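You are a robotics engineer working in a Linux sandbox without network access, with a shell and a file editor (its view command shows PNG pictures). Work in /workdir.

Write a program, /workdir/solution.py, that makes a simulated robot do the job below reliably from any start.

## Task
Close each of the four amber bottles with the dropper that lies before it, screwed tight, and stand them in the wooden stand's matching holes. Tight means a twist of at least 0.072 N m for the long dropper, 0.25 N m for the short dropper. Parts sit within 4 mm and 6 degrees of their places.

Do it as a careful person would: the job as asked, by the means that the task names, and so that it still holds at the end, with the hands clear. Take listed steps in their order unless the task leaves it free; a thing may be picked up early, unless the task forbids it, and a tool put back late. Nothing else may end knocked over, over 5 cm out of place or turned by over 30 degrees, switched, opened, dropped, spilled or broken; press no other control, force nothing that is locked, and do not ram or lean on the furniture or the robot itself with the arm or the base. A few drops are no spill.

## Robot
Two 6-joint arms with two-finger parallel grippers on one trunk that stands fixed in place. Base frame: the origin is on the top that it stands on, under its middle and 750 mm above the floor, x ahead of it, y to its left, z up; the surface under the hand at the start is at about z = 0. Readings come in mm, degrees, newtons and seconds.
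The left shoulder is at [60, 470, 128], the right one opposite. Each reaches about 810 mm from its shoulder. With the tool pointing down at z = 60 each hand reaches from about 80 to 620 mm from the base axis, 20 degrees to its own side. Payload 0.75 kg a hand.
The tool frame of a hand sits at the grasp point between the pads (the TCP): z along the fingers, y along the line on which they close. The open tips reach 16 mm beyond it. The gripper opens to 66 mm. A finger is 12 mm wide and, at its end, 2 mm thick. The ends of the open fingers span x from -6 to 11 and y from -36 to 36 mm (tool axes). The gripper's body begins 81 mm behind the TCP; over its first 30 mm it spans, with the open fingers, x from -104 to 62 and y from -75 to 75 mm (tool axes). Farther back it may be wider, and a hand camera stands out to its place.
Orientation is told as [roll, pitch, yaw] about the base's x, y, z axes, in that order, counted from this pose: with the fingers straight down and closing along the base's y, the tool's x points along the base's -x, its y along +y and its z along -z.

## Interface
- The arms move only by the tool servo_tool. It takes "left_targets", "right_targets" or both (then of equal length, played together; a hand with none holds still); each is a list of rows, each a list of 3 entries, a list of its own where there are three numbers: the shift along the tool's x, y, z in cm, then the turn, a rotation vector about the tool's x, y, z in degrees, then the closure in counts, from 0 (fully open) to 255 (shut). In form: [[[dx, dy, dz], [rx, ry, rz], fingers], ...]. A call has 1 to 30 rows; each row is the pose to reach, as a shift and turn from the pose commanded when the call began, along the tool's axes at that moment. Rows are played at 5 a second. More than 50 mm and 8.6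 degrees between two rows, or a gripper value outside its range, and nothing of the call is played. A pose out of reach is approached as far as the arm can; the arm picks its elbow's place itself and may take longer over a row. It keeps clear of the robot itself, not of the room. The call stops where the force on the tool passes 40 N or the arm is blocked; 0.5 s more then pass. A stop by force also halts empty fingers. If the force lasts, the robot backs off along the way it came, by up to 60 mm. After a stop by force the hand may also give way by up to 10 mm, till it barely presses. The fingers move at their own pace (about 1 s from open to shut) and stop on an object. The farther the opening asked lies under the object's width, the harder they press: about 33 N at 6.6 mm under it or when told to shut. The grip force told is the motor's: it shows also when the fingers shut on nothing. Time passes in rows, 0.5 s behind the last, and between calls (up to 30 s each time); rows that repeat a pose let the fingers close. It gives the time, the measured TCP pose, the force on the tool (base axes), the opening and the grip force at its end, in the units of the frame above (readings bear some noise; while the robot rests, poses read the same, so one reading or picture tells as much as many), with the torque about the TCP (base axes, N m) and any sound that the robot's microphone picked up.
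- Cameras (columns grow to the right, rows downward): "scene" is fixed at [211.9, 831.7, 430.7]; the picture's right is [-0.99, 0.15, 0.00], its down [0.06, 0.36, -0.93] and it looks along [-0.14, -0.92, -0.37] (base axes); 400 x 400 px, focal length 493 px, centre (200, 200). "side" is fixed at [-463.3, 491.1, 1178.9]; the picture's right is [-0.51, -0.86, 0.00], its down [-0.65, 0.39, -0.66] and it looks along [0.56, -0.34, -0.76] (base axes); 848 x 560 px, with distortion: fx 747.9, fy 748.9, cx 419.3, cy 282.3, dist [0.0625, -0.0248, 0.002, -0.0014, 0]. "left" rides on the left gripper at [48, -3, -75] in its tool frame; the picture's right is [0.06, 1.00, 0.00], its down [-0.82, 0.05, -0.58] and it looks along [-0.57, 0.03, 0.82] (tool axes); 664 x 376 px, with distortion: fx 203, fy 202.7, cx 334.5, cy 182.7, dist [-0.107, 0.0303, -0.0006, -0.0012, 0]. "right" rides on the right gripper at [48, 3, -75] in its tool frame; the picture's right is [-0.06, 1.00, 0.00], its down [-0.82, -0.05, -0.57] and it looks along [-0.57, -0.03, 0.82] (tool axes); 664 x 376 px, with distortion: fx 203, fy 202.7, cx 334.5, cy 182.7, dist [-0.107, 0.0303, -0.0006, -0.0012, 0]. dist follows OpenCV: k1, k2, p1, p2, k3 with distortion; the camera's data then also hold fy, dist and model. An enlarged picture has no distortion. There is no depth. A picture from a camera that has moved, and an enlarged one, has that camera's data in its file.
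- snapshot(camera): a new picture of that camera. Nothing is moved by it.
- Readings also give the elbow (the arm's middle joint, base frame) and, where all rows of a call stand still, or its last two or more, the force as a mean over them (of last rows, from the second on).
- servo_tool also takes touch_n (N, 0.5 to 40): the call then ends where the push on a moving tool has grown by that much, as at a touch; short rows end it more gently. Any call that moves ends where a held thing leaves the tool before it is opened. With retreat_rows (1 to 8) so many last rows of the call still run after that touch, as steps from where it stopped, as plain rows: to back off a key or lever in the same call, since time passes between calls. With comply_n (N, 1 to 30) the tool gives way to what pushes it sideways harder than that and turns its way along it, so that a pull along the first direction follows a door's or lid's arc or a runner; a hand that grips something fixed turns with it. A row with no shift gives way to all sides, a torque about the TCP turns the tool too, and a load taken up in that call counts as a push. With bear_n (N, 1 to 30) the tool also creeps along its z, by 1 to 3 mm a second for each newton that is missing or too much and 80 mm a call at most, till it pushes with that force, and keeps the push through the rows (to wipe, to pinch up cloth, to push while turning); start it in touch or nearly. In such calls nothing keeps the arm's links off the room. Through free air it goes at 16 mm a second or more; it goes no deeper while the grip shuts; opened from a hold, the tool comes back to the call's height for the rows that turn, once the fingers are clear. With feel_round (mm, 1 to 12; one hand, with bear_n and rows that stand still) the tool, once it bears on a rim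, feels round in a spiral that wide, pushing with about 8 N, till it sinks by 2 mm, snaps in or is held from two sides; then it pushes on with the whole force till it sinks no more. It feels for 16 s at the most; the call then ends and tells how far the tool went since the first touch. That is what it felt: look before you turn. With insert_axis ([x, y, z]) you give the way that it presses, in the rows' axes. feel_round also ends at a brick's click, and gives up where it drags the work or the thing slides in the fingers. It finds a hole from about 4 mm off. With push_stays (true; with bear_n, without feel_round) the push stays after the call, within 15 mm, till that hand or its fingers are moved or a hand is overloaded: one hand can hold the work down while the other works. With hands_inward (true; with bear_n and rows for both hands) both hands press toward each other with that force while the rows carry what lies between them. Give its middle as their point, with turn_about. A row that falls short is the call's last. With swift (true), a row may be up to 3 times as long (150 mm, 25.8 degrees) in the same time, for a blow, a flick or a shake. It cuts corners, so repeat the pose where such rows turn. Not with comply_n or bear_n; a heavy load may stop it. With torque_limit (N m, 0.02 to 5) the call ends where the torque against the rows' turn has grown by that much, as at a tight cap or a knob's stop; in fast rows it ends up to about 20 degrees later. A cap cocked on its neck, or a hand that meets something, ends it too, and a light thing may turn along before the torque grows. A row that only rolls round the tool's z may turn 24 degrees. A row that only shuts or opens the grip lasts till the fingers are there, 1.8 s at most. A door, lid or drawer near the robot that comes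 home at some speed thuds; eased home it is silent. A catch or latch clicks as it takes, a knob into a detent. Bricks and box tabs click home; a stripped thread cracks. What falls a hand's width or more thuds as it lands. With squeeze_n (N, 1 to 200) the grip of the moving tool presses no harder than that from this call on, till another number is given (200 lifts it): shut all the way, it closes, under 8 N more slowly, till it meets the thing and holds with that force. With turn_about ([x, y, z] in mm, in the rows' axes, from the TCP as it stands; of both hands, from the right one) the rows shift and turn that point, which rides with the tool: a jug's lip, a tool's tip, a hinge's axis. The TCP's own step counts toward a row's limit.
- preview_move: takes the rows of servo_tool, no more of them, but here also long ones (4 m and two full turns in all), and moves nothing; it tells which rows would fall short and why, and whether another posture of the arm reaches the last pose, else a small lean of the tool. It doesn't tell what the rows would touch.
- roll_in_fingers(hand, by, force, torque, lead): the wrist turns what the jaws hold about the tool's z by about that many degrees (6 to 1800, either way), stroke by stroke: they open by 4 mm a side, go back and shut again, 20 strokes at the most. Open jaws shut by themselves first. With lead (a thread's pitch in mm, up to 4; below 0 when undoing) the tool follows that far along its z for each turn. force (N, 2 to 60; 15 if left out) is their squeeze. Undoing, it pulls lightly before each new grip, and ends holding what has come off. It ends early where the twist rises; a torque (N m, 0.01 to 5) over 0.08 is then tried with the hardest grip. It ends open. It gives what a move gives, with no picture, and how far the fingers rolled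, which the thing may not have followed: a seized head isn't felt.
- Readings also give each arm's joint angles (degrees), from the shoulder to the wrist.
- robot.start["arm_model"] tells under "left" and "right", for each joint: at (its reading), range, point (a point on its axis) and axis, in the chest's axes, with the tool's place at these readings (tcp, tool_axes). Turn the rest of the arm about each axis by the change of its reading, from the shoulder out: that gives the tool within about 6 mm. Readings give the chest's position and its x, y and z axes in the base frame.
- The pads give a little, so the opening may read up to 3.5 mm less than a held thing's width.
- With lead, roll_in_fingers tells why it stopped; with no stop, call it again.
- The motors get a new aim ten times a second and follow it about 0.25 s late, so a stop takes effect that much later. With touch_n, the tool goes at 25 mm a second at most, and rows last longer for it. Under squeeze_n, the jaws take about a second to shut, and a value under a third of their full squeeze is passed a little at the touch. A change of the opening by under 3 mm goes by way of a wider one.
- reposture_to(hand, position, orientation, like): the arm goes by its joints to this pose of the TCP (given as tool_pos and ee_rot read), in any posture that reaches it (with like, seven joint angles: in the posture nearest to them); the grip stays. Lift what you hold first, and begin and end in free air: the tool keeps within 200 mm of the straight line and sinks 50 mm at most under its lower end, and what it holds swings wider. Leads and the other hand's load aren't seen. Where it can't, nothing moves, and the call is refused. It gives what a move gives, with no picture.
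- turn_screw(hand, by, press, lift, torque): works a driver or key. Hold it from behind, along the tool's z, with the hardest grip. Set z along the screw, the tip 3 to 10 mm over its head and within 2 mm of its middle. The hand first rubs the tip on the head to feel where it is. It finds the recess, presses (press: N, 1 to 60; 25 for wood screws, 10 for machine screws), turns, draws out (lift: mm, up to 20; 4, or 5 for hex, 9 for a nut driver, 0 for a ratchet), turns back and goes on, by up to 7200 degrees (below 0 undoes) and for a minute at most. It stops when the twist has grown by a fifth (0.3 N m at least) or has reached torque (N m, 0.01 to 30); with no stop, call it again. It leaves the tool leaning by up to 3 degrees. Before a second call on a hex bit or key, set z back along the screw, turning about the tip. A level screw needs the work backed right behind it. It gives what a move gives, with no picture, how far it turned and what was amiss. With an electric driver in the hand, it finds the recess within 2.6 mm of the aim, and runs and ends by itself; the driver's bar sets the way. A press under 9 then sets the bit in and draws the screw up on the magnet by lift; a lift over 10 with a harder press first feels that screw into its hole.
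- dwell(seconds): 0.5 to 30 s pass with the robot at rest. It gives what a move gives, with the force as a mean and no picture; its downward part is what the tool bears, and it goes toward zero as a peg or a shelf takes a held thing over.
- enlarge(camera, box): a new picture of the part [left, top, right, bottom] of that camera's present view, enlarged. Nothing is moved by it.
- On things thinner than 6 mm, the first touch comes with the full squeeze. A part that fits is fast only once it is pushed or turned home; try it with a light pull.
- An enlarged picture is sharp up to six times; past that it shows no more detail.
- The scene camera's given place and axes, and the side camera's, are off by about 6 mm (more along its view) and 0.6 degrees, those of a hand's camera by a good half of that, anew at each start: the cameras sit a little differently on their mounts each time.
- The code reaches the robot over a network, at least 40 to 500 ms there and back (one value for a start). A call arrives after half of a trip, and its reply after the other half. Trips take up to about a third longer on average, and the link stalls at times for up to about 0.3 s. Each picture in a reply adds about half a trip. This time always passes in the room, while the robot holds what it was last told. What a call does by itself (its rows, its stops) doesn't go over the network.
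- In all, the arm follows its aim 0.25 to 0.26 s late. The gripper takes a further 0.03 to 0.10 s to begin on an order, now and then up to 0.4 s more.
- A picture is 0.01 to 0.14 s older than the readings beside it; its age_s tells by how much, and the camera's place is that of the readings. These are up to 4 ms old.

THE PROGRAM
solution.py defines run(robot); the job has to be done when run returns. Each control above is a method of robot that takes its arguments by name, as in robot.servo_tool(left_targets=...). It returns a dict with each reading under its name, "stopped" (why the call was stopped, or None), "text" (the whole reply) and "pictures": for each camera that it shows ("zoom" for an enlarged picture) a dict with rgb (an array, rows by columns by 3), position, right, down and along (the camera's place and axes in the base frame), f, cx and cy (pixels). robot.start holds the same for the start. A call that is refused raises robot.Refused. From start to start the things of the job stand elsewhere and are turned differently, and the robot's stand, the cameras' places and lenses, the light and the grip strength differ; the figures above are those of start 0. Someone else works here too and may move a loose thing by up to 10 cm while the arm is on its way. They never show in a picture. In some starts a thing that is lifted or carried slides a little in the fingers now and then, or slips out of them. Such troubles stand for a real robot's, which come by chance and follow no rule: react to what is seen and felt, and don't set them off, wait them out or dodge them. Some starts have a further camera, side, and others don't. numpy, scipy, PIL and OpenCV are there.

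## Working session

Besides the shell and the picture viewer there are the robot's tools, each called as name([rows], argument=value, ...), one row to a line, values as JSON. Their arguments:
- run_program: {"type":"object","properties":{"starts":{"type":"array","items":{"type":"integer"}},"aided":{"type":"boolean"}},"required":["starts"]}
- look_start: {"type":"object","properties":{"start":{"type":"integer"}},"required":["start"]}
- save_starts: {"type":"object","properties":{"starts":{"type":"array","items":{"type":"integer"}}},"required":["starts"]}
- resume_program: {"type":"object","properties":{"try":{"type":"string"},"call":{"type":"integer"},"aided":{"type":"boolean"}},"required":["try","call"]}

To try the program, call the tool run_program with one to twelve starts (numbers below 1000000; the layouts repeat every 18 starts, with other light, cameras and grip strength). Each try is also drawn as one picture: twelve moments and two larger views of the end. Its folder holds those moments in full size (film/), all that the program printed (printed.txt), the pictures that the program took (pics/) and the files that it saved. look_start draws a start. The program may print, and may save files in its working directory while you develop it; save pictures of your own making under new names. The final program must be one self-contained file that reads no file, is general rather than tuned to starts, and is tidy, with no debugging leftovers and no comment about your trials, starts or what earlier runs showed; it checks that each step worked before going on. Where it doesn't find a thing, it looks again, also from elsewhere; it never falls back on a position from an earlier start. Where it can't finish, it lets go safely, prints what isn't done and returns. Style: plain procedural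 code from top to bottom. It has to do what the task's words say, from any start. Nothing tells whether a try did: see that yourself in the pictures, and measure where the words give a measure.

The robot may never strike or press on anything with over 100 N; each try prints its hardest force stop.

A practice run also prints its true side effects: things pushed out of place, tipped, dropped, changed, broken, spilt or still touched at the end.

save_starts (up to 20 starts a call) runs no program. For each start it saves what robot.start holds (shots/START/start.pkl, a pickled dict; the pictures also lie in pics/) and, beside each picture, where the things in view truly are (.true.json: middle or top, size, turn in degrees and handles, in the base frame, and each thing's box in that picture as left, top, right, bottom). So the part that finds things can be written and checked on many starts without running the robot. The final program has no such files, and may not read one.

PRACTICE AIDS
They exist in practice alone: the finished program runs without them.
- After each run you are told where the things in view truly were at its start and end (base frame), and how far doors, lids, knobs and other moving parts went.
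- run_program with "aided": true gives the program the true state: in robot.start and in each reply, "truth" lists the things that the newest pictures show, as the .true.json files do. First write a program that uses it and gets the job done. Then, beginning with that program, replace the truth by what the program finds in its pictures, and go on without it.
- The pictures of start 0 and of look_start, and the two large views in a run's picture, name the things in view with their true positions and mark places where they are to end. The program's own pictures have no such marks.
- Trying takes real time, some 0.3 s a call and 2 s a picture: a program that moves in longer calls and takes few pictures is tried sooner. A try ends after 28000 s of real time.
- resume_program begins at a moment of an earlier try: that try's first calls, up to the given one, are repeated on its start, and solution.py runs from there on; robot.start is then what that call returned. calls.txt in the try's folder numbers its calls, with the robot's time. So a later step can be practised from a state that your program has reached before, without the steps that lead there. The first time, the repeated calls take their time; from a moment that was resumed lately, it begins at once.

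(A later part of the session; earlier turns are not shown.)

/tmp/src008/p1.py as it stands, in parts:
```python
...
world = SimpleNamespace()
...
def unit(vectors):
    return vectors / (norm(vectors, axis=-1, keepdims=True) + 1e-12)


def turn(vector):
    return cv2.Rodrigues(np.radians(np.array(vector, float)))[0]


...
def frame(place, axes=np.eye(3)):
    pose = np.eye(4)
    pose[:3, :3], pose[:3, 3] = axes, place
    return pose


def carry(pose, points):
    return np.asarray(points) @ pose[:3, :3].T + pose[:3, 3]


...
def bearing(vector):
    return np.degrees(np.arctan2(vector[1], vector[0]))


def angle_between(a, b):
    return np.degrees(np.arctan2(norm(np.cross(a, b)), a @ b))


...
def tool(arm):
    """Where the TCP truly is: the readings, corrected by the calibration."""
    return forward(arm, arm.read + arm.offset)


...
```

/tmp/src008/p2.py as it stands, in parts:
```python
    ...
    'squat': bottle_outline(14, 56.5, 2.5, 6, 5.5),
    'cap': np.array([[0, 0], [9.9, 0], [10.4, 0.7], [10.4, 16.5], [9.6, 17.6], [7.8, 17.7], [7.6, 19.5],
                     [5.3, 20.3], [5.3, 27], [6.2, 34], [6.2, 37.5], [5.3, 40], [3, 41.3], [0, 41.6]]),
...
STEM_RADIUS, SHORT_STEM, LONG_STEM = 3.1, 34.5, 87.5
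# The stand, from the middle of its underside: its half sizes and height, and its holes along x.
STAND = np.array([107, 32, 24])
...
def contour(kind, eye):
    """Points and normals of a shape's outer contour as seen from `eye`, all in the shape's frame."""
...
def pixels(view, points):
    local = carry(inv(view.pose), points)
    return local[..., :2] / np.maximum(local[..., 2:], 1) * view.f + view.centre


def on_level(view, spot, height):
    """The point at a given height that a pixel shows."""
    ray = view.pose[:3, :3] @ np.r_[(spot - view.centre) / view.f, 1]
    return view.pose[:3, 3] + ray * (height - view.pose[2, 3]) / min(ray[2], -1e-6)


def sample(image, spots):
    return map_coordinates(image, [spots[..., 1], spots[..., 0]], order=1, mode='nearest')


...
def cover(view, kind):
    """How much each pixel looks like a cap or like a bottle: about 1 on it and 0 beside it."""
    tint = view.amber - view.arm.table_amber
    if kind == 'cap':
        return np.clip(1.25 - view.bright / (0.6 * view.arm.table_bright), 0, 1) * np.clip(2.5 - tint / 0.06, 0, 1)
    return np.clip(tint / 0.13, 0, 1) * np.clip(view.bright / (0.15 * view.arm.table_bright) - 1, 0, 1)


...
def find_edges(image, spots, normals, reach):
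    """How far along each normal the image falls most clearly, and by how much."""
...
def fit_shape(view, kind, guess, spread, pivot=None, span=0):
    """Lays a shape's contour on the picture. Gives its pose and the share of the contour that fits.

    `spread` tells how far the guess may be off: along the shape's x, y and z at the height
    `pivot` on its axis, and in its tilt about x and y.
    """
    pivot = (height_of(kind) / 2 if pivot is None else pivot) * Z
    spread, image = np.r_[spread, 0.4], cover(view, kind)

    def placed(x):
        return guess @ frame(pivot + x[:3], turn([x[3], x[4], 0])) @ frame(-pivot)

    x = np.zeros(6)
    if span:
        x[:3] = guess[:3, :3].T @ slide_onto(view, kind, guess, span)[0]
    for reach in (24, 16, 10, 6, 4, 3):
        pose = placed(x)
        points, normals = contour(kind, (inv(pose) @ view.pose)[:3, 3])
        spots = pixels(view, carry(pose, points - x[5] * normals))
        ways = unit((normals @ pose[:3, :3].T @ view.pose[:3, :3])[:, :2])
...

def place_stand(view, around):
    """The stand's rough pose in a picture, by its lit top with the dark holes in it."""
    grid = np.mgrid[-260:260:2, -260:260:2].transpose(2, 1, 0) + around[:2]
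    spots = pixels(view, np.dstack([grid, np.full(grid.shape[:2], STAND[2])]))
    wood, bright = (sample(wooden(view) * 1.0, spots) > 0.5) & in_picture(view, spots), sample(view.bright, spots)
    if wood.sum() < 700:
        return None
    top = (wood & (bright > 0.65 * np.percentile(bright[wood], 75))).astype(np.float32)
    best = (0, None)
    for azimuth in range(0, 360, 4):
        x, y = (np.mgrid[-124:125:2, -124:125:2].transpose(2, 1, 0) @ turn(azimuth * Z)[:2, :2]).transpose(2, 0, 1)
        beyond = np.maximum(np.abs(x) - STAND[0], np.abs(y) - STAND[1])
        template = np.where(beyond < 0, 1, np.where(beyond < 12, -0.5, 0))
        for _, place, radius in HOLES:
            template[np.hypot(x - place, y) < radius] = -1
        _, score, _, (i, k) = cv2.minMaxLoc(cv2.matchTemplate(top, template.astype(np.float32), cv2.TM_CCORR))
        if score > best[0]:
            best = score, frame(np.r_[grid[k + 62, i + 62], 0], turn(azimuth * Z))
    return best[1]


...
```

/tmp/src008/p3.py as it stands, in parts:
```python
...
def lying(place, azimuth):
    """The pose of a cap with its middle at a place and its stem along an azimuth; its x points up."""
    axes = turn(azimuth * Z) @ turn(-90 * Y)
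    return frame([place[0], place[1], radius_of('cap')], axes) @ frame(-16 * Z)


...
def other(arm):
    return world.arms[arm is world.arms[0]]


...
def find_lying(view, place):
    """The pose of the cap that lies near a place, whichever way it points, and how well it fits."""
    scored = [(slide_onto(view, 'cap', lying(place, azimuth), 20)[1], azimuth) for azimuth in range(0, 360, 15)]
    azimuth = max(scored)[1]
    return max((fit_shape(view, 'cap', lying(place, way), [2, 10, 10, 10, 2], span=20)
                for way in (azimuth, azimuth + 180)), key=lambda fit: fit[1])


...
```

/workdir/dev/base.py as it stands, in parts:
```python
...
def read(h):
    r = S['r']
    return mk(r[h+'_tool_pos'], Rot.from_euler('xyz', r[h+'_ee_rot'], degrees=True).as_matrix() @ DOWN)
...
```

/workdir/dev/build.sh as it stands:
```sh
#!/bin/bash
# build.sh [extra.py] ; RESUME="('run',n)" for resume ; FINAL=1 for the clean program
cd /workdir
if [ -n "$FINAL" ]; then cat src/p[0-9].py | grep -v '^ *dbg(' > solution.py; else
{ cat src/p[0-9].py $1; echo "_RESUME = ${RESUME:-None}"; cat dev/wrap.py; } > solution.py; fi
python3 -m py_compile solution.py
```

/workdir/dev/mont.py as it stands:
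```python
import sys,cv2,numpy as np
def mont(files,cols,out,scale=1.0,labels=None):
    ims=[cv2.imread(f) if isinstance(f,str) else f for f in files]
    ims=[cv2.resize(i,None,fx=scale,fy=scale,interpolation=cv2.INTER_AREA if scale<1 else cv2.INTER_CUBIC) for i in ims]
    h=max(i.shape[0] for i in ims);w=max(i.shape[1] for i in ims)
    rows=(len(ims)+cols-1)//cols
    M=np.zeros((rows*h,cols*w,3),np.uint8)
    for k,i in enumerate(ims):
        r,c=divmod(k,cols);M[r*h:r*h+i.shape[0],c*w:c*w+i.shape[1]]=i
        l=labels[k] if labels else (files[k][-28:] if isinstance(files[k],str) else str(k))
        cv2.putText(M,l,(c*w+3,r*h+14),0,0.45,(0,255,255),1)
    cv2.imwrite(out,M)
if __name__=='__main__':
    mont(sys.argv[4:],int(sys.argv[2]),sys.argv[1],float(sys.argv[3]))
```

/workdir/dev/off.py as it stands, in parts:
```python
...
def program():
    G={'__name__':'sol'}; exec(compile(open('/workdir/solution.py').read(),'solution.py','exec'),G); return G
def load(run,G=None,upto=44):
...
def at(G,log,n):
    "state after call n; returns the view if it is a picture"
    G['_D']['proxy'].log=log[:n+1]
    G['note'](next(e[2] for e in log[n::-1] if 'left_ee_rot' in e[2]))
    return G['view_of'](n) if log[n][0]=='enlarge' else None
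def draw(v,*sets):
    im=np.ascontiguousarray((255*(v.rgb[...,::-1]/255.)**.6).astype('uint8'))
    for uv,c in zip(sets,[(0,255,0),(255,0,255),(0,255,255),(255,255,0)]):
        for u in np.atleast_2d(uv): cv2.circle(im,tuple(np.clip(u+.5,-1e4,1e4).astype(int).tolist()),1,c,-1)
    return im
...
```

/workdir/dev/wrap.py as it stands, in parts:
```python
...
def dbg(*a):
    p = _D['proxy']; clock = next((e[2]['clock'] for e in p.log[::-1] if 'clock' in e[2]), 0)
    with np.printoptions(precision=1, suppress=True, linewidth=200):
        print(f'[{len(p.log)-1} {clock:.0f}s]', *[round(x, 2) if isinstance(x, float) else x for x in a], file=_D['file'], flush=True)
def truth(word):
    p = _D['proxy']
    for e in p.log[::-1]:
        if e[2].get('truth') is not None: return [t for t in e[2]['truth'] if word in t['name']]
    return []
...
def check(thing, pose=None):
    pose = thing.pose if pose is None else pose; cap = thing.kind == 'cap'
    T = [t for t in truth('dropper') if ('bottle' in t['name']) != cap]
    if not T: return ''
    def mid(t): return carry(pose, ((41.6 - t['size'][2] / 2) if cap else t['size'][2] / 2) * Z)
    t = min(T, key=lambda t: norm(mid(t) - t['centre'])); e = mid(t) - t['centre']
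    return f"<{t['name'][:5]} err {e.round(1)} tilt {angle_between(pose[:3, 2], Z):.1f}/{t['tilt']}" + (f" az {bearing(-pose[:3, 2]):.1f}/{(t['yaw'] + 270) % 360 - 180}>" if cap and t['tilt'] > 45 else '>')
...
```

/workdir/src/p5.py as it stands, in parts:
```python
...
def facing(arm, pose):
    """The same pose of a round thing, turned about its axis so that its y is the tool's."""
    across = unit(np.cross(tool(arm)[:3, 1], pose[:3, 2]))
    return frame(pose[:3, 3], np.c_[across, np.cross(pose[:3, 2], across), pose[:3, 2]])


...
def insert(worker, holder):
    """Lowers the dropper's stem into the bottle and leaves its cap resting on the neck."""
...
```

```bash
cd /workdir; python3 - <<'E'
s=open('src/p2.py').read()
s=s.replace("""    spread, image = np.r_[spread, 0.4], cover(view, kind)
""","""    spread, image = np.r_[spread, 0.4], cover(view, kind)
    if kind == 'cap':
        gloss = 2 * int(2 * view.f / norm(guess[:3, 3] - view.pose[:3, 3])) + 1
        image = cv2.morphologyEx(image, cv2.MORPH_CLOSE, cv2.getStructuringElement(cv2.MORPH_ELLIPSE, (gloss, gloss)))
""")
open('src/p2.py','w').write(s)
E
dev/build.sh; cat > /tmp/b.py <<'E'
import sys; sys.path.insert(0,'dev')
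from off import *
from mont import mont
G=program(); globals().update({k:v for k,v in G.items() if not k.startswith('__')})
fit=G['_fit0']; G['fit_shape']=fit
data=pickle.load(open('/tmp/caps.pkl','rb'))
res=[]
for run,n,v,t,m in data:
    pose,sh=find_lying(v,on_level(v,np.array(v.bright.shape[::-1])/2,10))
    g=lying(carry(pose,16*Z),bearing(-pose[:3,2]))
    if 'long' in t['name']: g=g@frame(np.zeros(3),turn(5*Y))
    p2,s2=fit(v,'cap',g,[30,10,10,10,.3],span=10)
    d=norm(p2[:3,3]-v.pose[:3,3]); c=carry(p2,16*Z)
    print(run,n,t['name'][:5],'%.2f %.2f'%(sh,s2),carry(pose,16*Z)-m,'free z %.1f dist %.0f scale %.3f'%(c[2],d,(v.pose[2,3]-c[2])/(v.pose[2,3]-10.4-1.4*('long' in t['name']))),'az %.1f'%((bearing(-p2[:3,2])-t['yaw']+90)%360-180), 'tilt %.1f'%angle_between(p2[:3,2],Z))
    res.append((v,p2,'long' in t['name']))
# mean residual by profile height
R=[]
for v,p,long in res:
    P,N=contour('cap',(inv(p)@v.pose)[:3,3]); uv=pixels(v,carry(p,P)); w=unit((N@p[:3,:3].T@v.pose[:3,:3])[:,:2])
    k=2*int(2*v.f/norm(p[:3,3]-v.pose[:3,3]))+1
    im=cv2.morphologyEx(cover(v,'cap'),cv2.MORPH_CLOSE,cv2.getStructuringElement(cv2.MORPH_ELLIPSE,(k,k)))
    o,f=find_edges(im,uv,w,6); R.append(np.c_[P[:,2],norm(P[:,:2],axis=1),N[:,2],o*carry(inv(v.pose),carry(p,P))[:,2]/v.f][f>.3])
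R=np.vstack(R)
for a,b,sel in [(0,.3,R[:,2]<-.8),(0,1,abs(R[:,2])<.8)]+[(a,a+2,abs(R[:,2])<.8) for a in np.arange(1,41,2)]+[(16,18,R[:,2]>.8),(40,42,R[:,2]>.8)]:
    s=sel&(R[:,0]>=a)&(R[:,0]<b)
    if s.sum()>5: print('%.0f-%.0f r %.1f: %.2f (%d)'%(a,b,R[s,1].mean(),np.median(R[s,3]),s.sum()),end='; ')
E
time python3 /tmp/b.py
```

```text
007_start10 65 short 0.86 0.95 [-3.8 -3.1 -2.8] free z -5.5 dist 270 scale 1.065 az 0.1 tilt 90.1
007_start10 69 short 0.87 0.96 [-0.1 -0.2 -2.9] free z -6.5 dist 284 scale 1.066 az -0.2 tilt 90.0
007_start10 73 short 0.87 0.96 [-1.4 -1.8 -3. ] free z -6.2 dist 281 scale 1.066 az -0.8 tilt 90.0
007_start10 77 long  0.58 0.63 [-0.8  1.5 -0.5] free z -3.9 dist 279 scale 1.062 az -3.2 tilt 85.0
007_start17 65 short 0.69 0.77 [-1.3  0.3 -3.3] free z -3.6 dist 279 scale 1.055 az 0.2 tilt 90.0
007_start17 69 long  0.81 0.95 [ 1.1  2.4 -0.7] free z -2.6 dist 289 scale 1.055 az -2.5 tilt 85.0
007_start17 73 short 0.74 0.77 [-3.1 -0.2 -3.2] free z -2.9 dist 276 scale 1.053 az -0.5 tilt 90.0
007_start17 77 short 0.65 0.73 [-3.5 -1.7 -2.7] free z -5.2 dist 276 scale 1.062 az -0.4 tilt 90.0
008_start0 51 long  0.62 0.63 [-4.8 -0.2 -2.6] free z -4.5 dist 292 scale 1.060 az -2.4 tilt 85.1
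008_start0 55 short 0.60 0.56 [-4.2 -0.5 -2.1] free z -2.6 dist 309 scale 1.052 az 0.6 tilt 90.0
008_start0 58 short 0.76 0.75 [-3.3 -0.9 -3.2] free z -2.9 dist 310 scale 1.053 az 0.3 tilt 90.0
008_start0 64 short 0.56 0.64 [-2.   5.1 -3. ] free z -3.4 dist 308 scale 1.055 az 1.5 tilt 90.0
008_start0 117 long  0.69 0.73 [-4.9 -0.5 -2.1] free z -3.3 dist 288 scale 1.057 az -2.6 tilt 85.1
008_start0 159 long  0.75 0.76 [-0.3  2.4 -2.7] free z 4.8 dist 148 scale 1.054 az -2.9 tilt 85.0
008_start4 49 long  0.52 0.56 [ 3.1  2.2 -1.3] free z -4.0 dist 299 scale 1.056 az -2.5 tilt 85.1
008_start4 52 short 0.63 0.64 [ 2.6  2.4 -1.9] free z -2.4 dist 315 scale 1.050 az -0.1 tilt 90.0
008_start4 57 short 0.62 0.59 [ 4.1  1.1 -2.3] free z -2.5 dist 314 scale 1.051 az -0.1 tilt 90.0
008_start4 63 short 0.59 0.57 [ 7.5  5.8 -3.2] free z -4.2 dist 316 scale 1.057 az 1.3 tilt 90.0
008_start4 103 long  0.62 0.63 [ 6.   0.5 -3. ] free z 3.0 dist 154 scale 1.067 az -2.1 tilt 85.0
008_start16 47 long  0.73 0.78 [-1.   2.8 -2.6] free z -4.8 dist 298 scale 1.060 az -1.3 tilt 85.0
008_start16 52 short 0.59 0.57 [ 1.   2.4 -1.8] free z -3.7 dist 317 scale 1.055 az -0.4 tilt 90.0
008_start16 57 short 0.53 0.62 [ 0.  -2.8 -3.1] free z -4.1 dist 319 scale 1.056 az -0.5 tilt 90.0
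008_start16 63 short 0.63 0.64 [ 0.8  3.9 -3.6] free z -3.6 dist 306 scale 1.057 az 1.7 tilt 90.0
008_start16 106 long  0.63 0.62 [ 2.3  4.5 -2.1] free z 5.7 dist 153 scale 1.045 az -2.6 tilt 85.0
0-0 r 9.9: 0.15 (514); 0-1 r 10.2: 0.41 (295); 1-3 r 10.4: 0.56 (90); 3-5 r 10.4: 0.54 (82); 5-7 r 10.4: 0.46 (69); 7-9 r 10.4: 0.46 (64); 9-11 r 10.4: 0.41 (61); 11-13 r 10.4: 0.38 (56); 13-15 r 10.4: 0.42 (60); 15-17 r 10.4: 0.47 (177); 17-19 r 9.5: 0.79 (82); 19-21 r 7.3: 0.37 (66); 21-23 r 5.3: 0.03 (38); 23-25 r 5.3: 0.01 (45); 25-27 r 5.3: 0.08 (52); 27-29 r 5.4: 0.14 (63); 29-31 r 5.7: 0.14 (101); 31-33 r 6.0: 0.11 (72); 33-35 r 6.2: 0.06 (93); 35-37 r 6.2: 0.01 (80); 37-39 r 6.0: 0.07 (150); 39-41 r 5.4: 0.21 (97); 16-18 r 9.6: 0.18 (90); 40-42 r 3.3: 0.13 (387); 
real	0m13.489s
user	0m12.014s
sys	0m1.599s
```

```bash
cd /workdir; python3 - <<'E'
s=open('src/p2.py').read()
a=s.index("    'cap': np.array("); b=s.index("# The stand, from")
s=s[:a]+"""    'cap': np.array([[0, 0], [9.7, 0], [10.3, 0.7], [10.3, 15.7], [9.7, 16.7], [7.7, 16.9], [7.5, 18.5],
                     [5.05, 19.3], [5.05, 25.5], [5.9, 32], [5.9, 35.5], [5.2, 38], [3, 39.3], [0, 39.6]]),
}
COLLAR = 16.6
STEM_RADIUS, SHORT_STEM, LONG_STEM = 3.1, 36, 89.5
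"""+s[b:]
open('src/p2.py','w').write(s)
s=open('dev/wrap.py').read().replace('41.6','39.6'); open('dev/wrap.py','w').write(s)
E
dev/build.sh; sed -i 's/^for run,n,v,t,m in data:/for run,n,v,t,m in data:\n    m=m+2*turn((t["yaw"]+90)*Z)[:,0]*(-1)/' /tmp/b.py; python3 /tmp/b.py | cut -c1-900
```

```text
007_start10 65 short 0.96 0.95 [-2.8 -2.2 -1.1] free z 6.7 dist 257 scale 1.015 az -0.1 tilt 90.0
007_start10 69 short 0.99 0.96 [ 0.6 -1.1 -1. ] free z 6.2 dist 270 scale 1.016 az -0.2 tilt 90.0
007_start10 73 short 0.99 0.98 [-0.6 -2.3 -0.9] free z 6.6 dist 268 scale 1.015 az -0.8 tilt 90.0
007_start10 77 long  0.68 0.68 [0.  2.7 2.1] free z 8.7 dist 266 scale 1.012 az -2.7 tilt 85.0
007_start17 65 short 0.82 0.81 [-1.  -0.2 -0.3] free z 8.5 dist 266 scale 1.008 az -0.0 tilt 90.0
007_start17 69 long  0.96 1.00 [2.  2.1 1.7] free z 10.1 dist 275 scale 1.006 az -2.5 tilt 85.0
007_start17 73 short 0.80 0.79 [-2.5 -0.5 -0. ] free z 9.2 dist 264 scale 1.005 az -0.6 tilt 90.0
007_start17 77 short 0.76 0.75 [-2.4 -0.8 -0.5] free z 7.6 dist 263 scale 1.011 az 0.0 tilt 90.0
008_start0 51 long  0.71 0.69 [-3.8  0.8  2.2] free z 9.1 dist 278 scale 1.010 az -2.6 tilt 85.1
008_start0 55 short 0.62 0.60 [-3.9  0.1  0.9] free z 11.8 dist 292 scale 0.994 az 0.6 tilt 90.0
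008_start0 58 short 0.84 0.81 [-3.1  0.4  0.2] free z 9.4 dist 295 scale 1.004 az 0.4 tilt 90.0
008_start0 64 short 0.62 0.63 [-1.6  2.5 -0.1] free z 8.4 dist 294 scale 1.008 az 0.6 tilt 90.0
008_start0 117 long  0.78 0.78 [-3.8  0.4  2.3] free z 9.7 dist 275 scale 1.008 az -2.6 tilt 85.1
008_start0 159 long  0.77 0.77 [-0.6  2.3  2.2] free z 11.3 dist 141 scale 1.004 az -2.9 tilt 85.0
008_start4 49 long  0.60 0.59 [4.2 1.6 2.2] free z 10.2 dist 285 scale 1.006 az -1.9 tilt 85.0
008_start4 52 short 0.75 0.73 [2.7 3.3 1. ] free z 11.2 dist 299 scale 0.997 az 0.4 tilt 90.0
008_start4 57 short 0.70 0.69 [4.5 2.3 0.5] free z 10.1 dist 299 scale 1.001 az 0.5 tilt 90.0
008_start4 63 short 0.68 0.68 [ 7.7  4.2 -0.2] free z 8.5 dist 301 scale 1.008 az 0.6 tilt 90.0
008_start4 103 long  0.67 0.68 [5.9 0.8 1.9] free z 10.8 dist 146 scale 1.008 az -1.8 tilt 85.0
008_start16 47 long  0.86 0.85 [0.1 2.9 1.9] free z 9.2 dist 284 scale 1.009 az -1.8 tilt 85.0
008_start16 52 short 0.58 0.58 [0.7 2.4 0.7] free z 11.7 dist 299 scale 0.995 az -0.0 tilt 90.0
008_start16 57 short 0.61 0.61 [ 0.8 -0.7 -0.5] free z 7.6 dist 305 scale 1.011 az 0.4 tilt 90.0
008_start16 63 short 0.70 0.69 [ 1.5  2.2 -0.5] free z 7.5 dist 293 scale 1.012 az 0.9 tilt 90.0
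008_start16 106 long  0.63 0.63 [1.9 4.5 2.8] free z 12.0 dist 146 scale 0.998 az -2.2 tilt 85.0
0-0 r 9.7: 0.08 (498); 0-1 r 10.0: 0.12 (297); 1-3 r 10.3: 0.15 (90); 3-5 r 10.3: 0.12 (118); 5-7 r 10.3: 0.10 (66); 7-9 r 10.3: 0.10 (63); 9-11 r 10.3: 0.11 (56); 11-13 r 10.3: 0.10 (57); 13-15 r 10.3: 0.16 (65); 15-17 r 10.1: 0.17 (230); 17-19 r 7.5: 0.29 (65); 19-21 r 5.0: 0.39 (26); 21-23 r 5.1: 0.04 (42); 23-25 r 5.1: 0.05 (47); 25-27 r 5.1: 0.12 (88); 27-29 r 5.4: 0.10 (66); 29-31 r 5.7: 0.08 (71); 31-33 r 5.9: 0.05 (74); 33-35 r 5.9: 0.01 (80); 35-37 r 5.8: 0.06 (145); 37-39 r 5.3: 0.10 (103); 16-18 r 9.6: 0.15 (115); 
```

```bash
cd /workdir; cat > /tmp/c.py <<'E'
import sys; sys.path.insert(0,'dev')
from off import *
from mont import mont
G=program(); globals().update({k:v for k,v in G.items() if not k.startswith('__')})
fit=G['_fit0']; G['fit_shape']=fit
data=pickle.load(open('/tmp/caps.pkl','rb')); ims=[]
for i in (3,9,14,20,23,18):
    run,n,v,t,m=data[i]
    p,sh=find_lying(v,on_level(v,np.array(v.bright.shape[::-1])/2,10))
    P,N=contour('cap',(inv(p)@v.pose)[:3,3]); uv=pixels(v,carry(p,P)); w=unit((N@p[:3,:3].T@v.pose[:3,:3])[:,:2])
    k=2*int(2*v.f/norm(p[:3,3]-v.pose[:3,3]))+1
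    im=cv2.morphologyEx(cover(v,'cap'),cv2.MORPH_CLOSE,cv2.getStructuringElement(cv2.MORPH_ELLIPSE,(k,k)))
    o,f=find_edges(im,uv,w,3); e=uv+w*o[:,None]; good=(f>.3)&(abs(o)<max(1.5,.45*v.f/norm(p[:3,3]-v.pose[:3,3])))
    c=uv.mean(0).astype(int); sl=(slice(max(c[1]-110,0),c[1]+110),slice(c[0]-120,c[0]+120))
    a=draw(v,e[good][::2],e[~good][::2]); ims+=[a[sl],cv2.cvtColor((im*255).astype('uint8'),cv2.COLOR_GRAY2BGR)[sl]]
    print(sh,good.mean(),v.arm.table_bright,np.median(v.bright))
mont(ims,6,'pics/m1.png',1.0,['']*12)
E
python3 /tmp/c.py
```

```text
0.6794871794871795 0.6730769230769231 97.790085 80.4848
0.6163522012578616 0.6086956521739131 104.1085 83.78756
0.5986842105263158 0.5986842105263158 94.18628 89.67971
0.5818181818181818 0.5696969696969697 89.06112 68.581665
0.6339869281045751 0.6129032258064516 89.06112 62.247593
0.6666666666666666 0.6797385620915033 94.18628 84.14182
```

View /workdir/pics/m1.png

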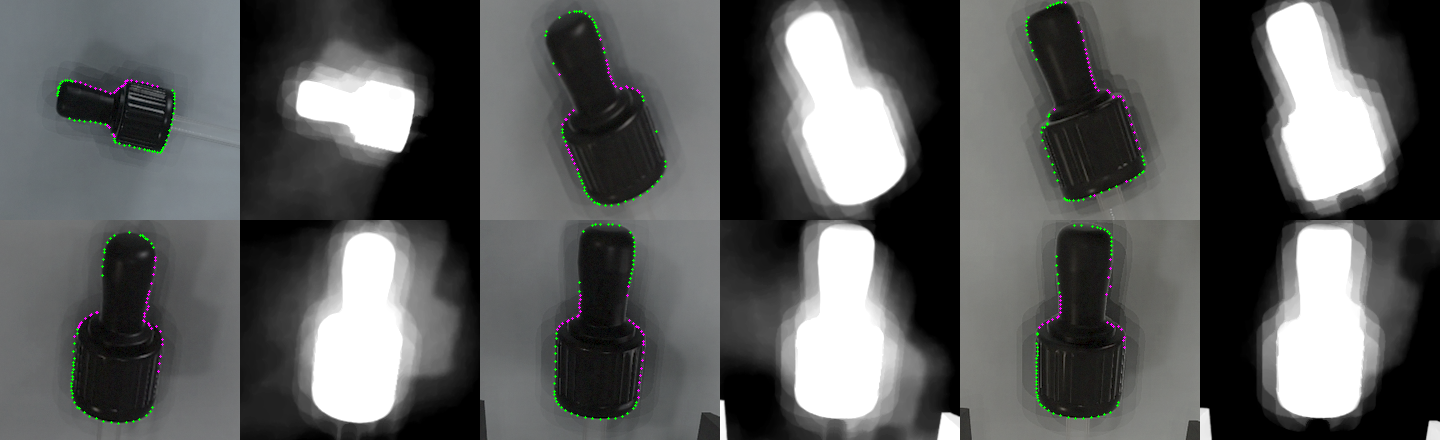

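```bash
cd /workdir; python3 - <<'E'
s=open('src/p2.py').read()
s=s.replace("""        image = cv2.morphologyEx(image, cv2.MORPH_CLOSE, cv2.getStructuringElement(cv2.MORPH_ELLIPSE, (gloss, gloss)))
""","""        image = cv2.morphologyEx(-np.log(view.bright + 0.1 * view.arm.table_bright), cv2.MORPH_CLOSE,
                                 cv2.getStructuringElement(cv2.MORPH_ELLIPSE, (gloss, gloss)))
""")
open('src/p2.py','w').write(s)
s=open('/tmp/b.py').read().replace("cover(v,'cap')","-np.log(v.bright+.1*v.arm.table_bright)"); open('/tmp/b.py','w').write(s)
E
dev/build.sh;  python3 /tmp/b.py | cut -c1-900
```

```text
007_start10 65 short 0.99 0.99 [-2.7 -2.1 -1.2] free z 6.1 dist 258 scale 1.018 az -0.1 tilt 90.0
007_start10 69 short 0.93 0.94 [ 0.6 -1.  -0.8] free z 6.5 dist 270 scale 1.015 az -0.1 tilt 90.0
007_start10 73 short 0.95 0.92 [-0.6 -2.3 -0.9] free z 6.3 dist 268 scale 1.016 az -0.7 tilt 90.0
007_start10 77 long  0.98 0.98 [0.  2.7 2.2] free z 9.2 dist 265 scale 1.010 az -2.5 tilt 85.0
007_start17 65 short 0.93 0.93 [-0.9 -0.2 -0.2] free z 8.8 dist 266 scale 1.006 az 0.0 tilt 90.0
007_start17 69 long  0.94 0.97 [2.1 2.1 1.5] free z 9.7 dist 276 scale 1.008 az -2.4 tilt 85.0
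007_start17 73 short 0.96 0.94 [-2.4 -0.5  0. ] free z 9.2 dist 264 scale 1.005 az -0.6 tilt 90.0
007_start17 77 short 1.00 1.00 [-2.4 -0.8 -0.9] free z 6.7 dist 263 scale 1.015 az 0.2 tilt 90.0
008_start0 51 long  0.99 0.99 [-3.8  0.8  1.9] free z 8.8 dist 279 scale 1.011 az -2.3 tilt 85.1
008_start0 55 short 0.91 0.91 [-4.1  0.7  1.9] free z 13.2 dist 291 scale 0.989 az 0.5 tilt 89.9
008_start0 58 short 0.93 0.92 [-3.1  0.5  0.4] free z 9.9 dist 295 scale 1.002 az 0.4 tilt 90.0
008_start0 64 short 0.97 0.96 [-1.5  3.1 -1. ] free z 7.1 dist 295 scale 1.013 az 0.8 tilt 90.0
008_start0 117 long  1.00 1.00 [-3.8  0.4  2.1] free z 9.1 dist 276 scale 1.010 az -2.3 tilt 85.1
008_start0 159 long  0.86 0.85 [-0.3  2.5  1.5] free z 10.2 dist 142 scale 1.013 az -2.8 tilt 85.0
008_start4 49 long  0.99 1.00 [4.1 1.5 2.6] free z 10.9 dist 284 scale 1.003 az -1.9 tilt 85.0
008_start4 52 short 0.93 0.93 [2.5 3.6 1.6] free z 13.0 dist 297 scale 0.990 az 0.5 tilt 90.0
008_start4 57 short 0.90 0.91 [4.1 2.8 1.7] free z 13.3 dist 296 scale 0.989 az 0.6 tilt 90.0
008_start4 63 short 0.96 0.95 [7.6 4.1 0.2] free z 9.9 dist 300 scale 1.002 az 0.4 tilt 90.0
008_start4 103 long  0.85 0.84 [6.  0.7 1.8] free z 11.1 dist 145 scale 1.005 az -1.5 tilt 85.0
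008_start16 47 long  0.97 0.99 [0.1 3.  1.9] free z 9.2 dist 284 scale 1.009 az -1.7 tilt 85.0
008_start16 52 short 0.89 0.87 [-0.1  2.9  2.1] free z 12.9 dist 298 scale 0.990 az 0.1 tilt 89.9
008_start16 57 short 0.92 0.92 [ 0.7 -0.4  0.3] free z 10.0 dist 302 scale 1.002 az 0.6 tilt 90.0
008_start16 63 short 0.94 0.94 [ 1.5  2.2 -0.3] free z 9.0 dist 291 scale 1.005 az 0.9 tilt 90.0
008_start16 106 long  0.88 0.88 [1.8 4.5 3. ] free z 12.1 dist 146 scale 0.998 az -2.3 tilt 85.0
0-0 r 9.7: -0.12 (514); 0-1 r 10.0: -0.08 (298); 1-3 r 10.3: -0.08 (96); 3-5 r 10.3: -0.10 (144); 5-7 r 10.3: -0.12 (96); 7-9 r 10.3: -0.13 (96); 9-11 r 10.3: -0.14 (95); 11-13 r 10.3: -0.13 (96); 13-15 r 10.3: -0.10 (96); 15-17 r 10.0: -0.02 (327); 17-19 r 7.5: -0.09 (145); 19-21 r 5.0: -0.03 (65); 21-23 r 5.1: -0.24 (93); 23-25 r 5.1: -0.19 (95); 25-27 r 5.1: -0.12 (143); 27-29 r 5.4: -0.13 (96); 29-31 r 5.7: -0.15 (96); 31-33 r 5.9: -0.16 (96); 33-35 r 5.9: -0.17 (96); 35-37 r 5.8: -0.14 (160); 37-39 r 5.3: -0.10 (104); 16-18 r 9.6: -0.09 (196); 
```

```bash
cd /workdir; python3 - <<'E'
s=open('src/p2.py').read()
s=s.replace('''def place_stand(view, around):''','''def fit_stem(view, ends, swerve):
    """Shifts two points on a held stem sideways onto the light bar that it makes in the picture.

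    One end may move up to `swerve` mm more than the other. Gives the points and the bar's clearness.
    """
    across = unit(np.cross(ends[1] - ends[0], ends[0] - view.pose[:3, 3]))
    parts, offsets = np.linspace(0, 1, 40), np.arange(-20, 20.1, 0.2)
    line = np.linspace(*ends, 40)[:, None] + offsets[:, None] * across

    def shade(aside):
        return np.log(sample(view.bright, pixels(view, line + aside * across)) + 0.05 * view.arm.table_bright)

    left, right = (np.tanh(2 * (shade(side * (STEM_RADIUS - 0.6)) - shade(side * (STEM_RADIUS + 0.6))))
                   for side in (-1, 1))
    bar = (left + right - 0.5 * np.abs(left - right)) / 2
    shifts = np.array([[first, first + more] for first in np.arange(-8, 8.1, 0.2)
                       for more in np.arange(-swerve, swerve + 0.1, 0.2)])
    columns = np.round((shifts @ [1 - parts, parts] + 20) / 0.2).astype(int)
    scores = bar[np.arange(40), columns].mean(axis=1)
    weights = np.maximum(scores - 0.9 * scores.max(), 0) + 1e-12
    return ends + (weights @ shifts / weights.sum())[:, None] * across, scores.max()


def place_stand(view, around):''')
open('src/p2.py','w').write(s)
E
dev/build.sh; cat > /tmp/d.py <<'E'
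import sys; sys.path.insert(0,'dev')
from off import *
from mont import mont
import re
ims=[];labs=[]
for run in ['008_start0','008_start4','008_start16']:
    G,log=load(run); globals().update({k:v for k,v in G.items() if not k.startswith('__') and k!='run'})
    ns=[int(m) for m in re.findall(r'\[(\d+) \d+s\] gap [89]',open(f'runs/{run}/dbg.txt').read())]
    left,right=world.arms
    hold=frame([-8.3,0,12],np.c_[-Z,Y,X])@frame(np.zeros(3),turn(5*Y))
    for n in ns:
      for k in (n,n+1):
        v=at(G,log,k); cap=tool(left)@hold
        ends=carry(cap,[[0,0,-8],[0,0,-78]])
        e,sc=fit_stem(v,ends,11)
        ac=unit(np.cross(e[1]-e[0],e[0]-v.pose[:3,3])); L=np.linspace(*e,20)
        print(run,k,v.arm.name,(e-ends)@ac,'%.2f'%sc, check(SimpleNamespace(kind='cap'),cap))
        im=draw(v,pixels(v,np.vstack([L+3.1*ac,L-3.1*ac])),pixels(v,ends)); ims.append(im[:,200:470]); labs.append(str(k))
mont(ims,6,'pics/m1.png',.9,labs)
E
python3 /tmp/d.py
```

```text
008_start0 182 left [0.  0.2] 0.60 <long  err [ 3.7 -3.  -4.7] tilt 4.6/5>
008_start0 183 right [-7.9 -9.1] 0.38 <long  err [ 3.5 -3.2 -4.3] tilt 4.6/5>
008_start0 190 left [0.1 0.2] 0.69 <long  err [ 2.9 -4.1 -5.4] tilt 4.4/5>
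008_start0 191 right [-7.8 -9.8] 0.20 <long  err [ 4.  -2.3 -4.8] tilt 4.4/5>
008_start4 129 left [-0.1 -1.5] 0.50 <long  err [ 9.2 -0.6 -6.7] tilt 3.5/4>
008_start4 130 right [-1.2 -2. ] 0.37 <long  err [ 9.2 -0.1 -6.9] tilt 3.4/4>
008_start4 135 left [-0.1 -1.4] 0.63 <long  err [ 9.9 -0.2 -6.2] tilt 3.6/5>
008_start4 136 right [-1.6 -1.5] 0.32 <long  err [ 9.8  0.3 -6.3] tilt 3.5/5>
008_start16 130 left [1.3 0.7] 0.39 <long  err [ 5.5 -1.6 -3.7] tilt 5.0/5>
008_start16 131 right [-4.8 -4.6] 0.43 <long  err [ 5.7 -1.4 -3.8] tilt 5.0/5>
008_start16 138 left [0.6 0.7] 0.60 <long  err [ 6.1 -1.8 -3.4] tilt 4.8/5>
008_start16 139 right [-4.8 -3.7] 0.57 <long  err [ 5.8 -1.3 -3.5] tilt 4.8/5>
```

View /workdir/pics/m1.png

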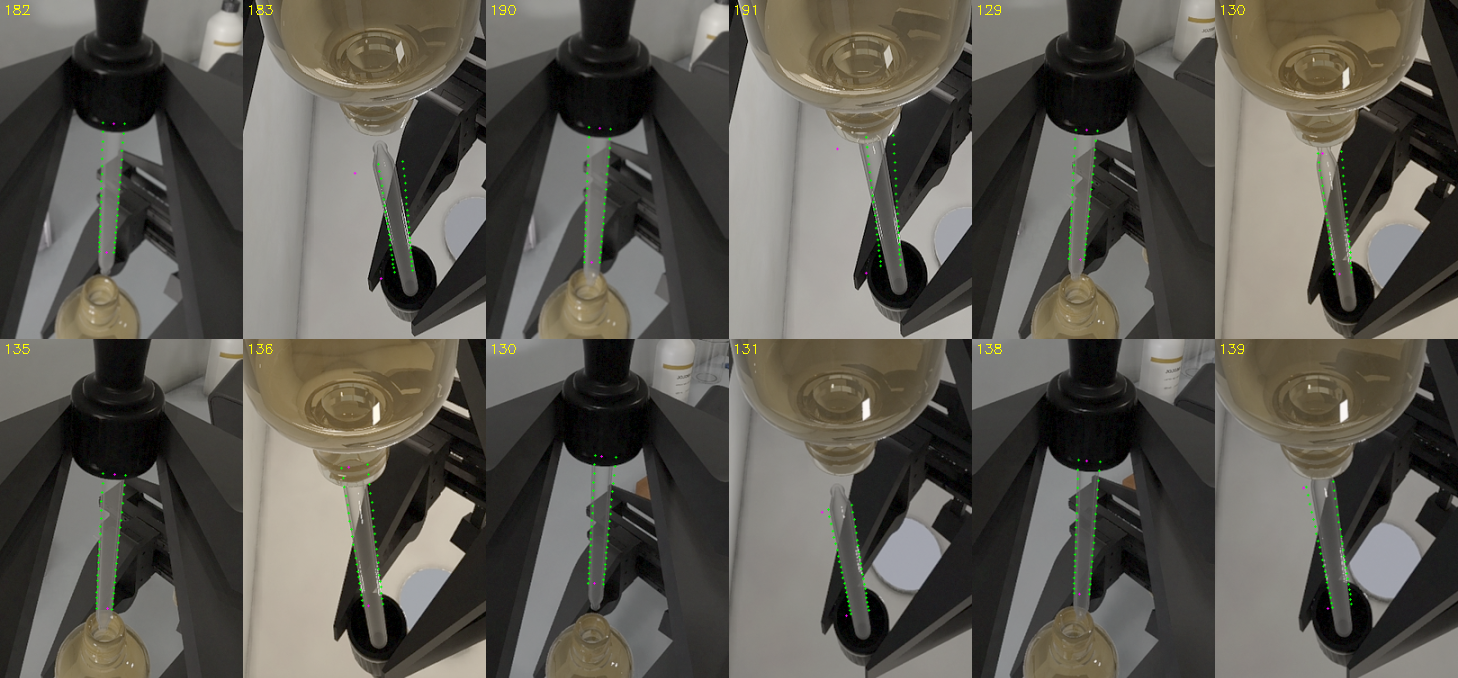

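```bash
cd /workdir; python3 - <<'E'
s=open('src/p2.py').read()
a=s.index("    across = unit(np.cross(ends[1] - ends[0]"); b=s.index("    weights = np.maximum(scores - 0.9")
s=s[:a]+'''    across = unit(np.cross(ends[1] - ends[0], ends[0] - view.pose[:3, 3]))
    parts, offsets = np.linspace(0, 1, 50), np.arange(-25, 25.1, 0.1)
    line = np.linspace(*ends, 50)[:, None] + offsets[:, None] * across

    def shade(aside):
        return np.log(sample(view.bright, pixels(view, line + aside * across)) + 0.05 * view.arm.table_bright)

    steps = [np.tanh(3 * (shade(side * (STEM_RADIUS - 0.4)) - shade(side * (STEM_RADIUS + 0.4)))) for side in (-1, 1)]
    left, right = (np.maximum(step, -0.7 * step) for step in steps)
    bar = (left + right - 0.5 * np.abs(left - right)) / 2
    shifts = np.array([[first, first + more] for first in np.arange(-13, 13.1, 0.2)
                       for more in np.arange(-swerve, swerve + 0.1, 0.2)])
    columns = np.round((shifts @ [1 - parts, parts] + 25) / 0.1).astype(int)
    scores = bar[np.arange(50), columns].mean(axis=1)
'''+s[b:]
s=s.replace("3.1, 36, 89.5","2.8, 36, 89.5")
open('src/p2.py','w').write(s)
s=open('/tmp/d.py').read()
s=s.replace("[[0,0,-8],[0,0,-78]]","[[0,0,-8 if k==n else 0],[0,0,-78 if n==ns[0] else -68]]").replace("        e,sc=fit_stem(v,ends,11)\n","""        scs=[]
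        for r in (2.4,2.6,2.8,3.0,3.2): G['STEM_RADIUS']=r; scs.append(fit_stem(v,ends,11)[1]*100)
        G['STEM_RADIUS']=2.8; e,sc=fit_stem(v,ends,11)
""").replace("check(SimpleNamespace(kind='cap'),cap)","np.array(scs)").replace('3.1*ac','2.8*ac')
open('/tmp/d.py','w').write(s)
E
dev/build.sh; python3 /tmp/d.py
```

```text
008_start0 182 left [0.1 0.2] 0.49 [36.8 37.9 48.7 62.1 67.8]
008_start0 183 right [-9.3 -7.5] 0.85 [57.5 71.5 85.5 86.1 84.5]
008_start0 190 left [0.2 0.1] 0.49 [39.2 40.4 49.4 64.5 71.4]
008_start0 191 right [-9.6 -8.1] 0.87 [61.  76.6 87.3 87.6 86.4]
008_start4 129 left [-0.  -1.5] 0.53 [47.3 48.2 52.6 64.5 67. ]
008_start4 130 right [-1.7 -0.9] 0.77 [60.8 61.7 77.2 79.8 78.7]
008_start4 135 left [-0.1 -1. ] 0.52 [47.8 48.9 51.8 68.9 71.4]
008_start4 136 right [-1.8 -1.1] 0.81 [61.2 65.7 81.3 83.1 82. ]
008_start16 130 left [1.  1.5] 0.47 [47.7 49.3 46.7 66.8 72.8]
008_start16 131 right [-4.6 -4.9] 0.87 [50.2 73.3 87.2 87.8 86.7]
008_start16 138 left [0.9 1.2] 0.51 [47.7 49.7 50.5 73.4 80.7]
008_start16 139 right [-4.2 -4.5] 0.84 [54.2 68.  83.6 90.8 91.2]
```

View /workdir/pics/m1.png

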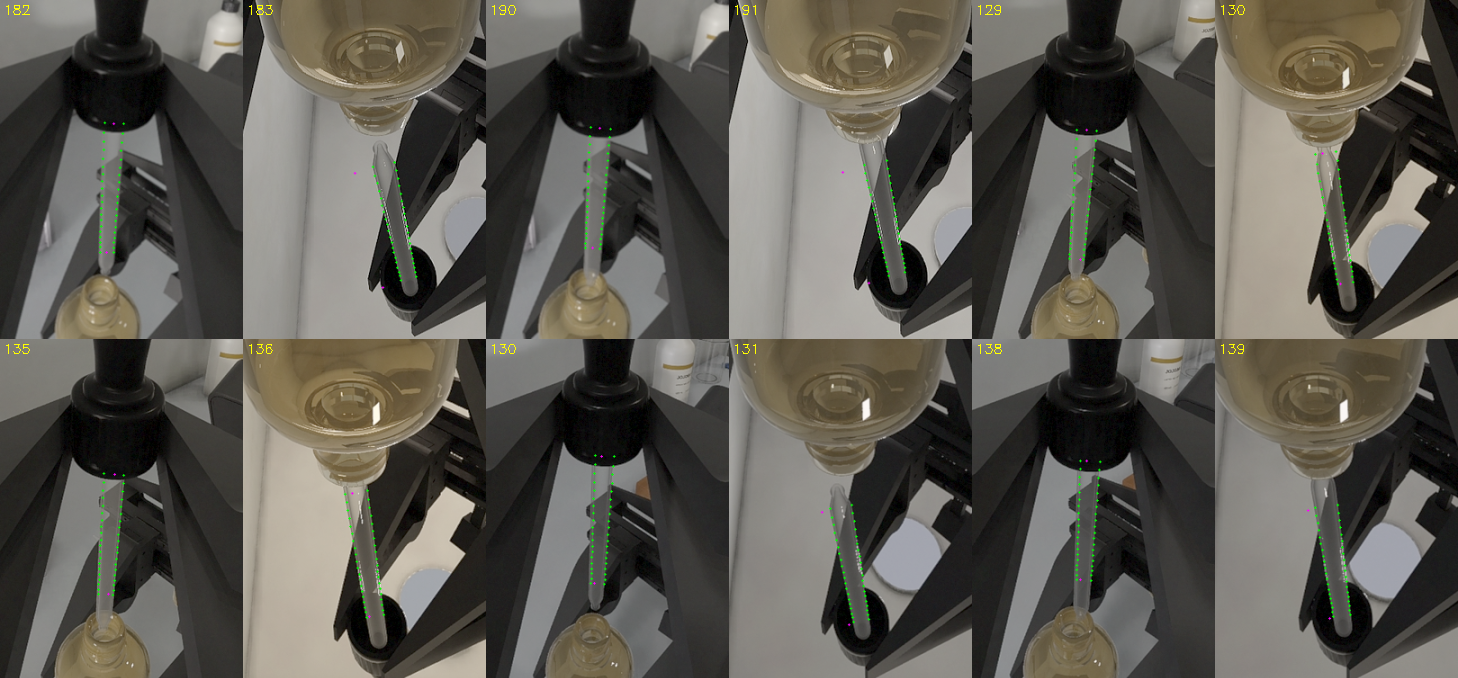

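```bash
cd /workdir; sed -i 's/2.8, 36, 89.5/3.1, 36, 89.5/' src/p2.py; dev/build.sh; cat > /tmp/e.py <<'E'
import sys; sys.path.insert(0,'dev')
from off import *
from mont import mont
ims=[];labs=[]
for run,ns in [('008_start0',(142,154,183)),('008_start4',(88,130,164))]:
    G,log=load(run); globals().update({k:v for k,v in G.items() if not k.startswith('__') and k!='run'})
    left,right=world.arms
    for k in ns:
        v=at(G,log,k); t=[t for t in truth('large')][0]
        g=facing(right,frame(np.array(t['centre'])-55.5*Z))
        p,sh=fit_shape(v,'large',g,[4,4,4,1.5,1.5],span=8)
        print(run,k,'%.2f'%sh,check(SimpleNamespace(kind='large'),p),(inv(tool(right))@p@frame(111*Z))[:3,3],(inv(tool(right))@p)[:3,2]*57)
        P=contour('large',(inv(p)@v.pose)[:3,3])[0]
        ims.append(draw(v,pixels(v,carry(p,P))[::5])[:,190:500]); labs.append(str(k))
        ims.append(cv2.cvtColor((cover(v,'large')*255).astype('uint8'),cv2.COLOR_GRAY2BGR)[:,190:500]); labs.append('')
mont(ims,6,'pics/m1.png',.85,labs)
E
python3 /tmp/e.py
```

```text
008_start0 142 0.73 <large err [-4.1  3.4  1.5] tilt 0.8/0> [-48.6   8.3  72.8] [-57.    0.7   0.6]
008_start0 154 0.46 <large err [-4.4  3.4  4.8] tilt 3.0/0> [-43.2   0.2  -1.3] [-57.    0.1   1.3]
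008_start0 183 0.20 <large err [-4.3  1.5  1.9] tilt 3.2/1> [-40.3  -0.3  -2.2] [-56.9  -0.3   2.5]
008_start4 88 0.77 <large err [6.6 3.3 3.6] tilt 0.2/1> [-47.5  -2.6  67.9] [-57.    0.1   0.2]
008_start4 130 0.19 <large err [6.7 1.1 3.5] tilt 1.7/1> [-41.6   0.1  -2.5] [-57.    0.1   0.9]
008_start4 164 0.59 <large err [6.8 1.5 3.8] tilt 1.2/1> [-39.5  -0.3  58.8] [-57.    0.1   0.1]
```

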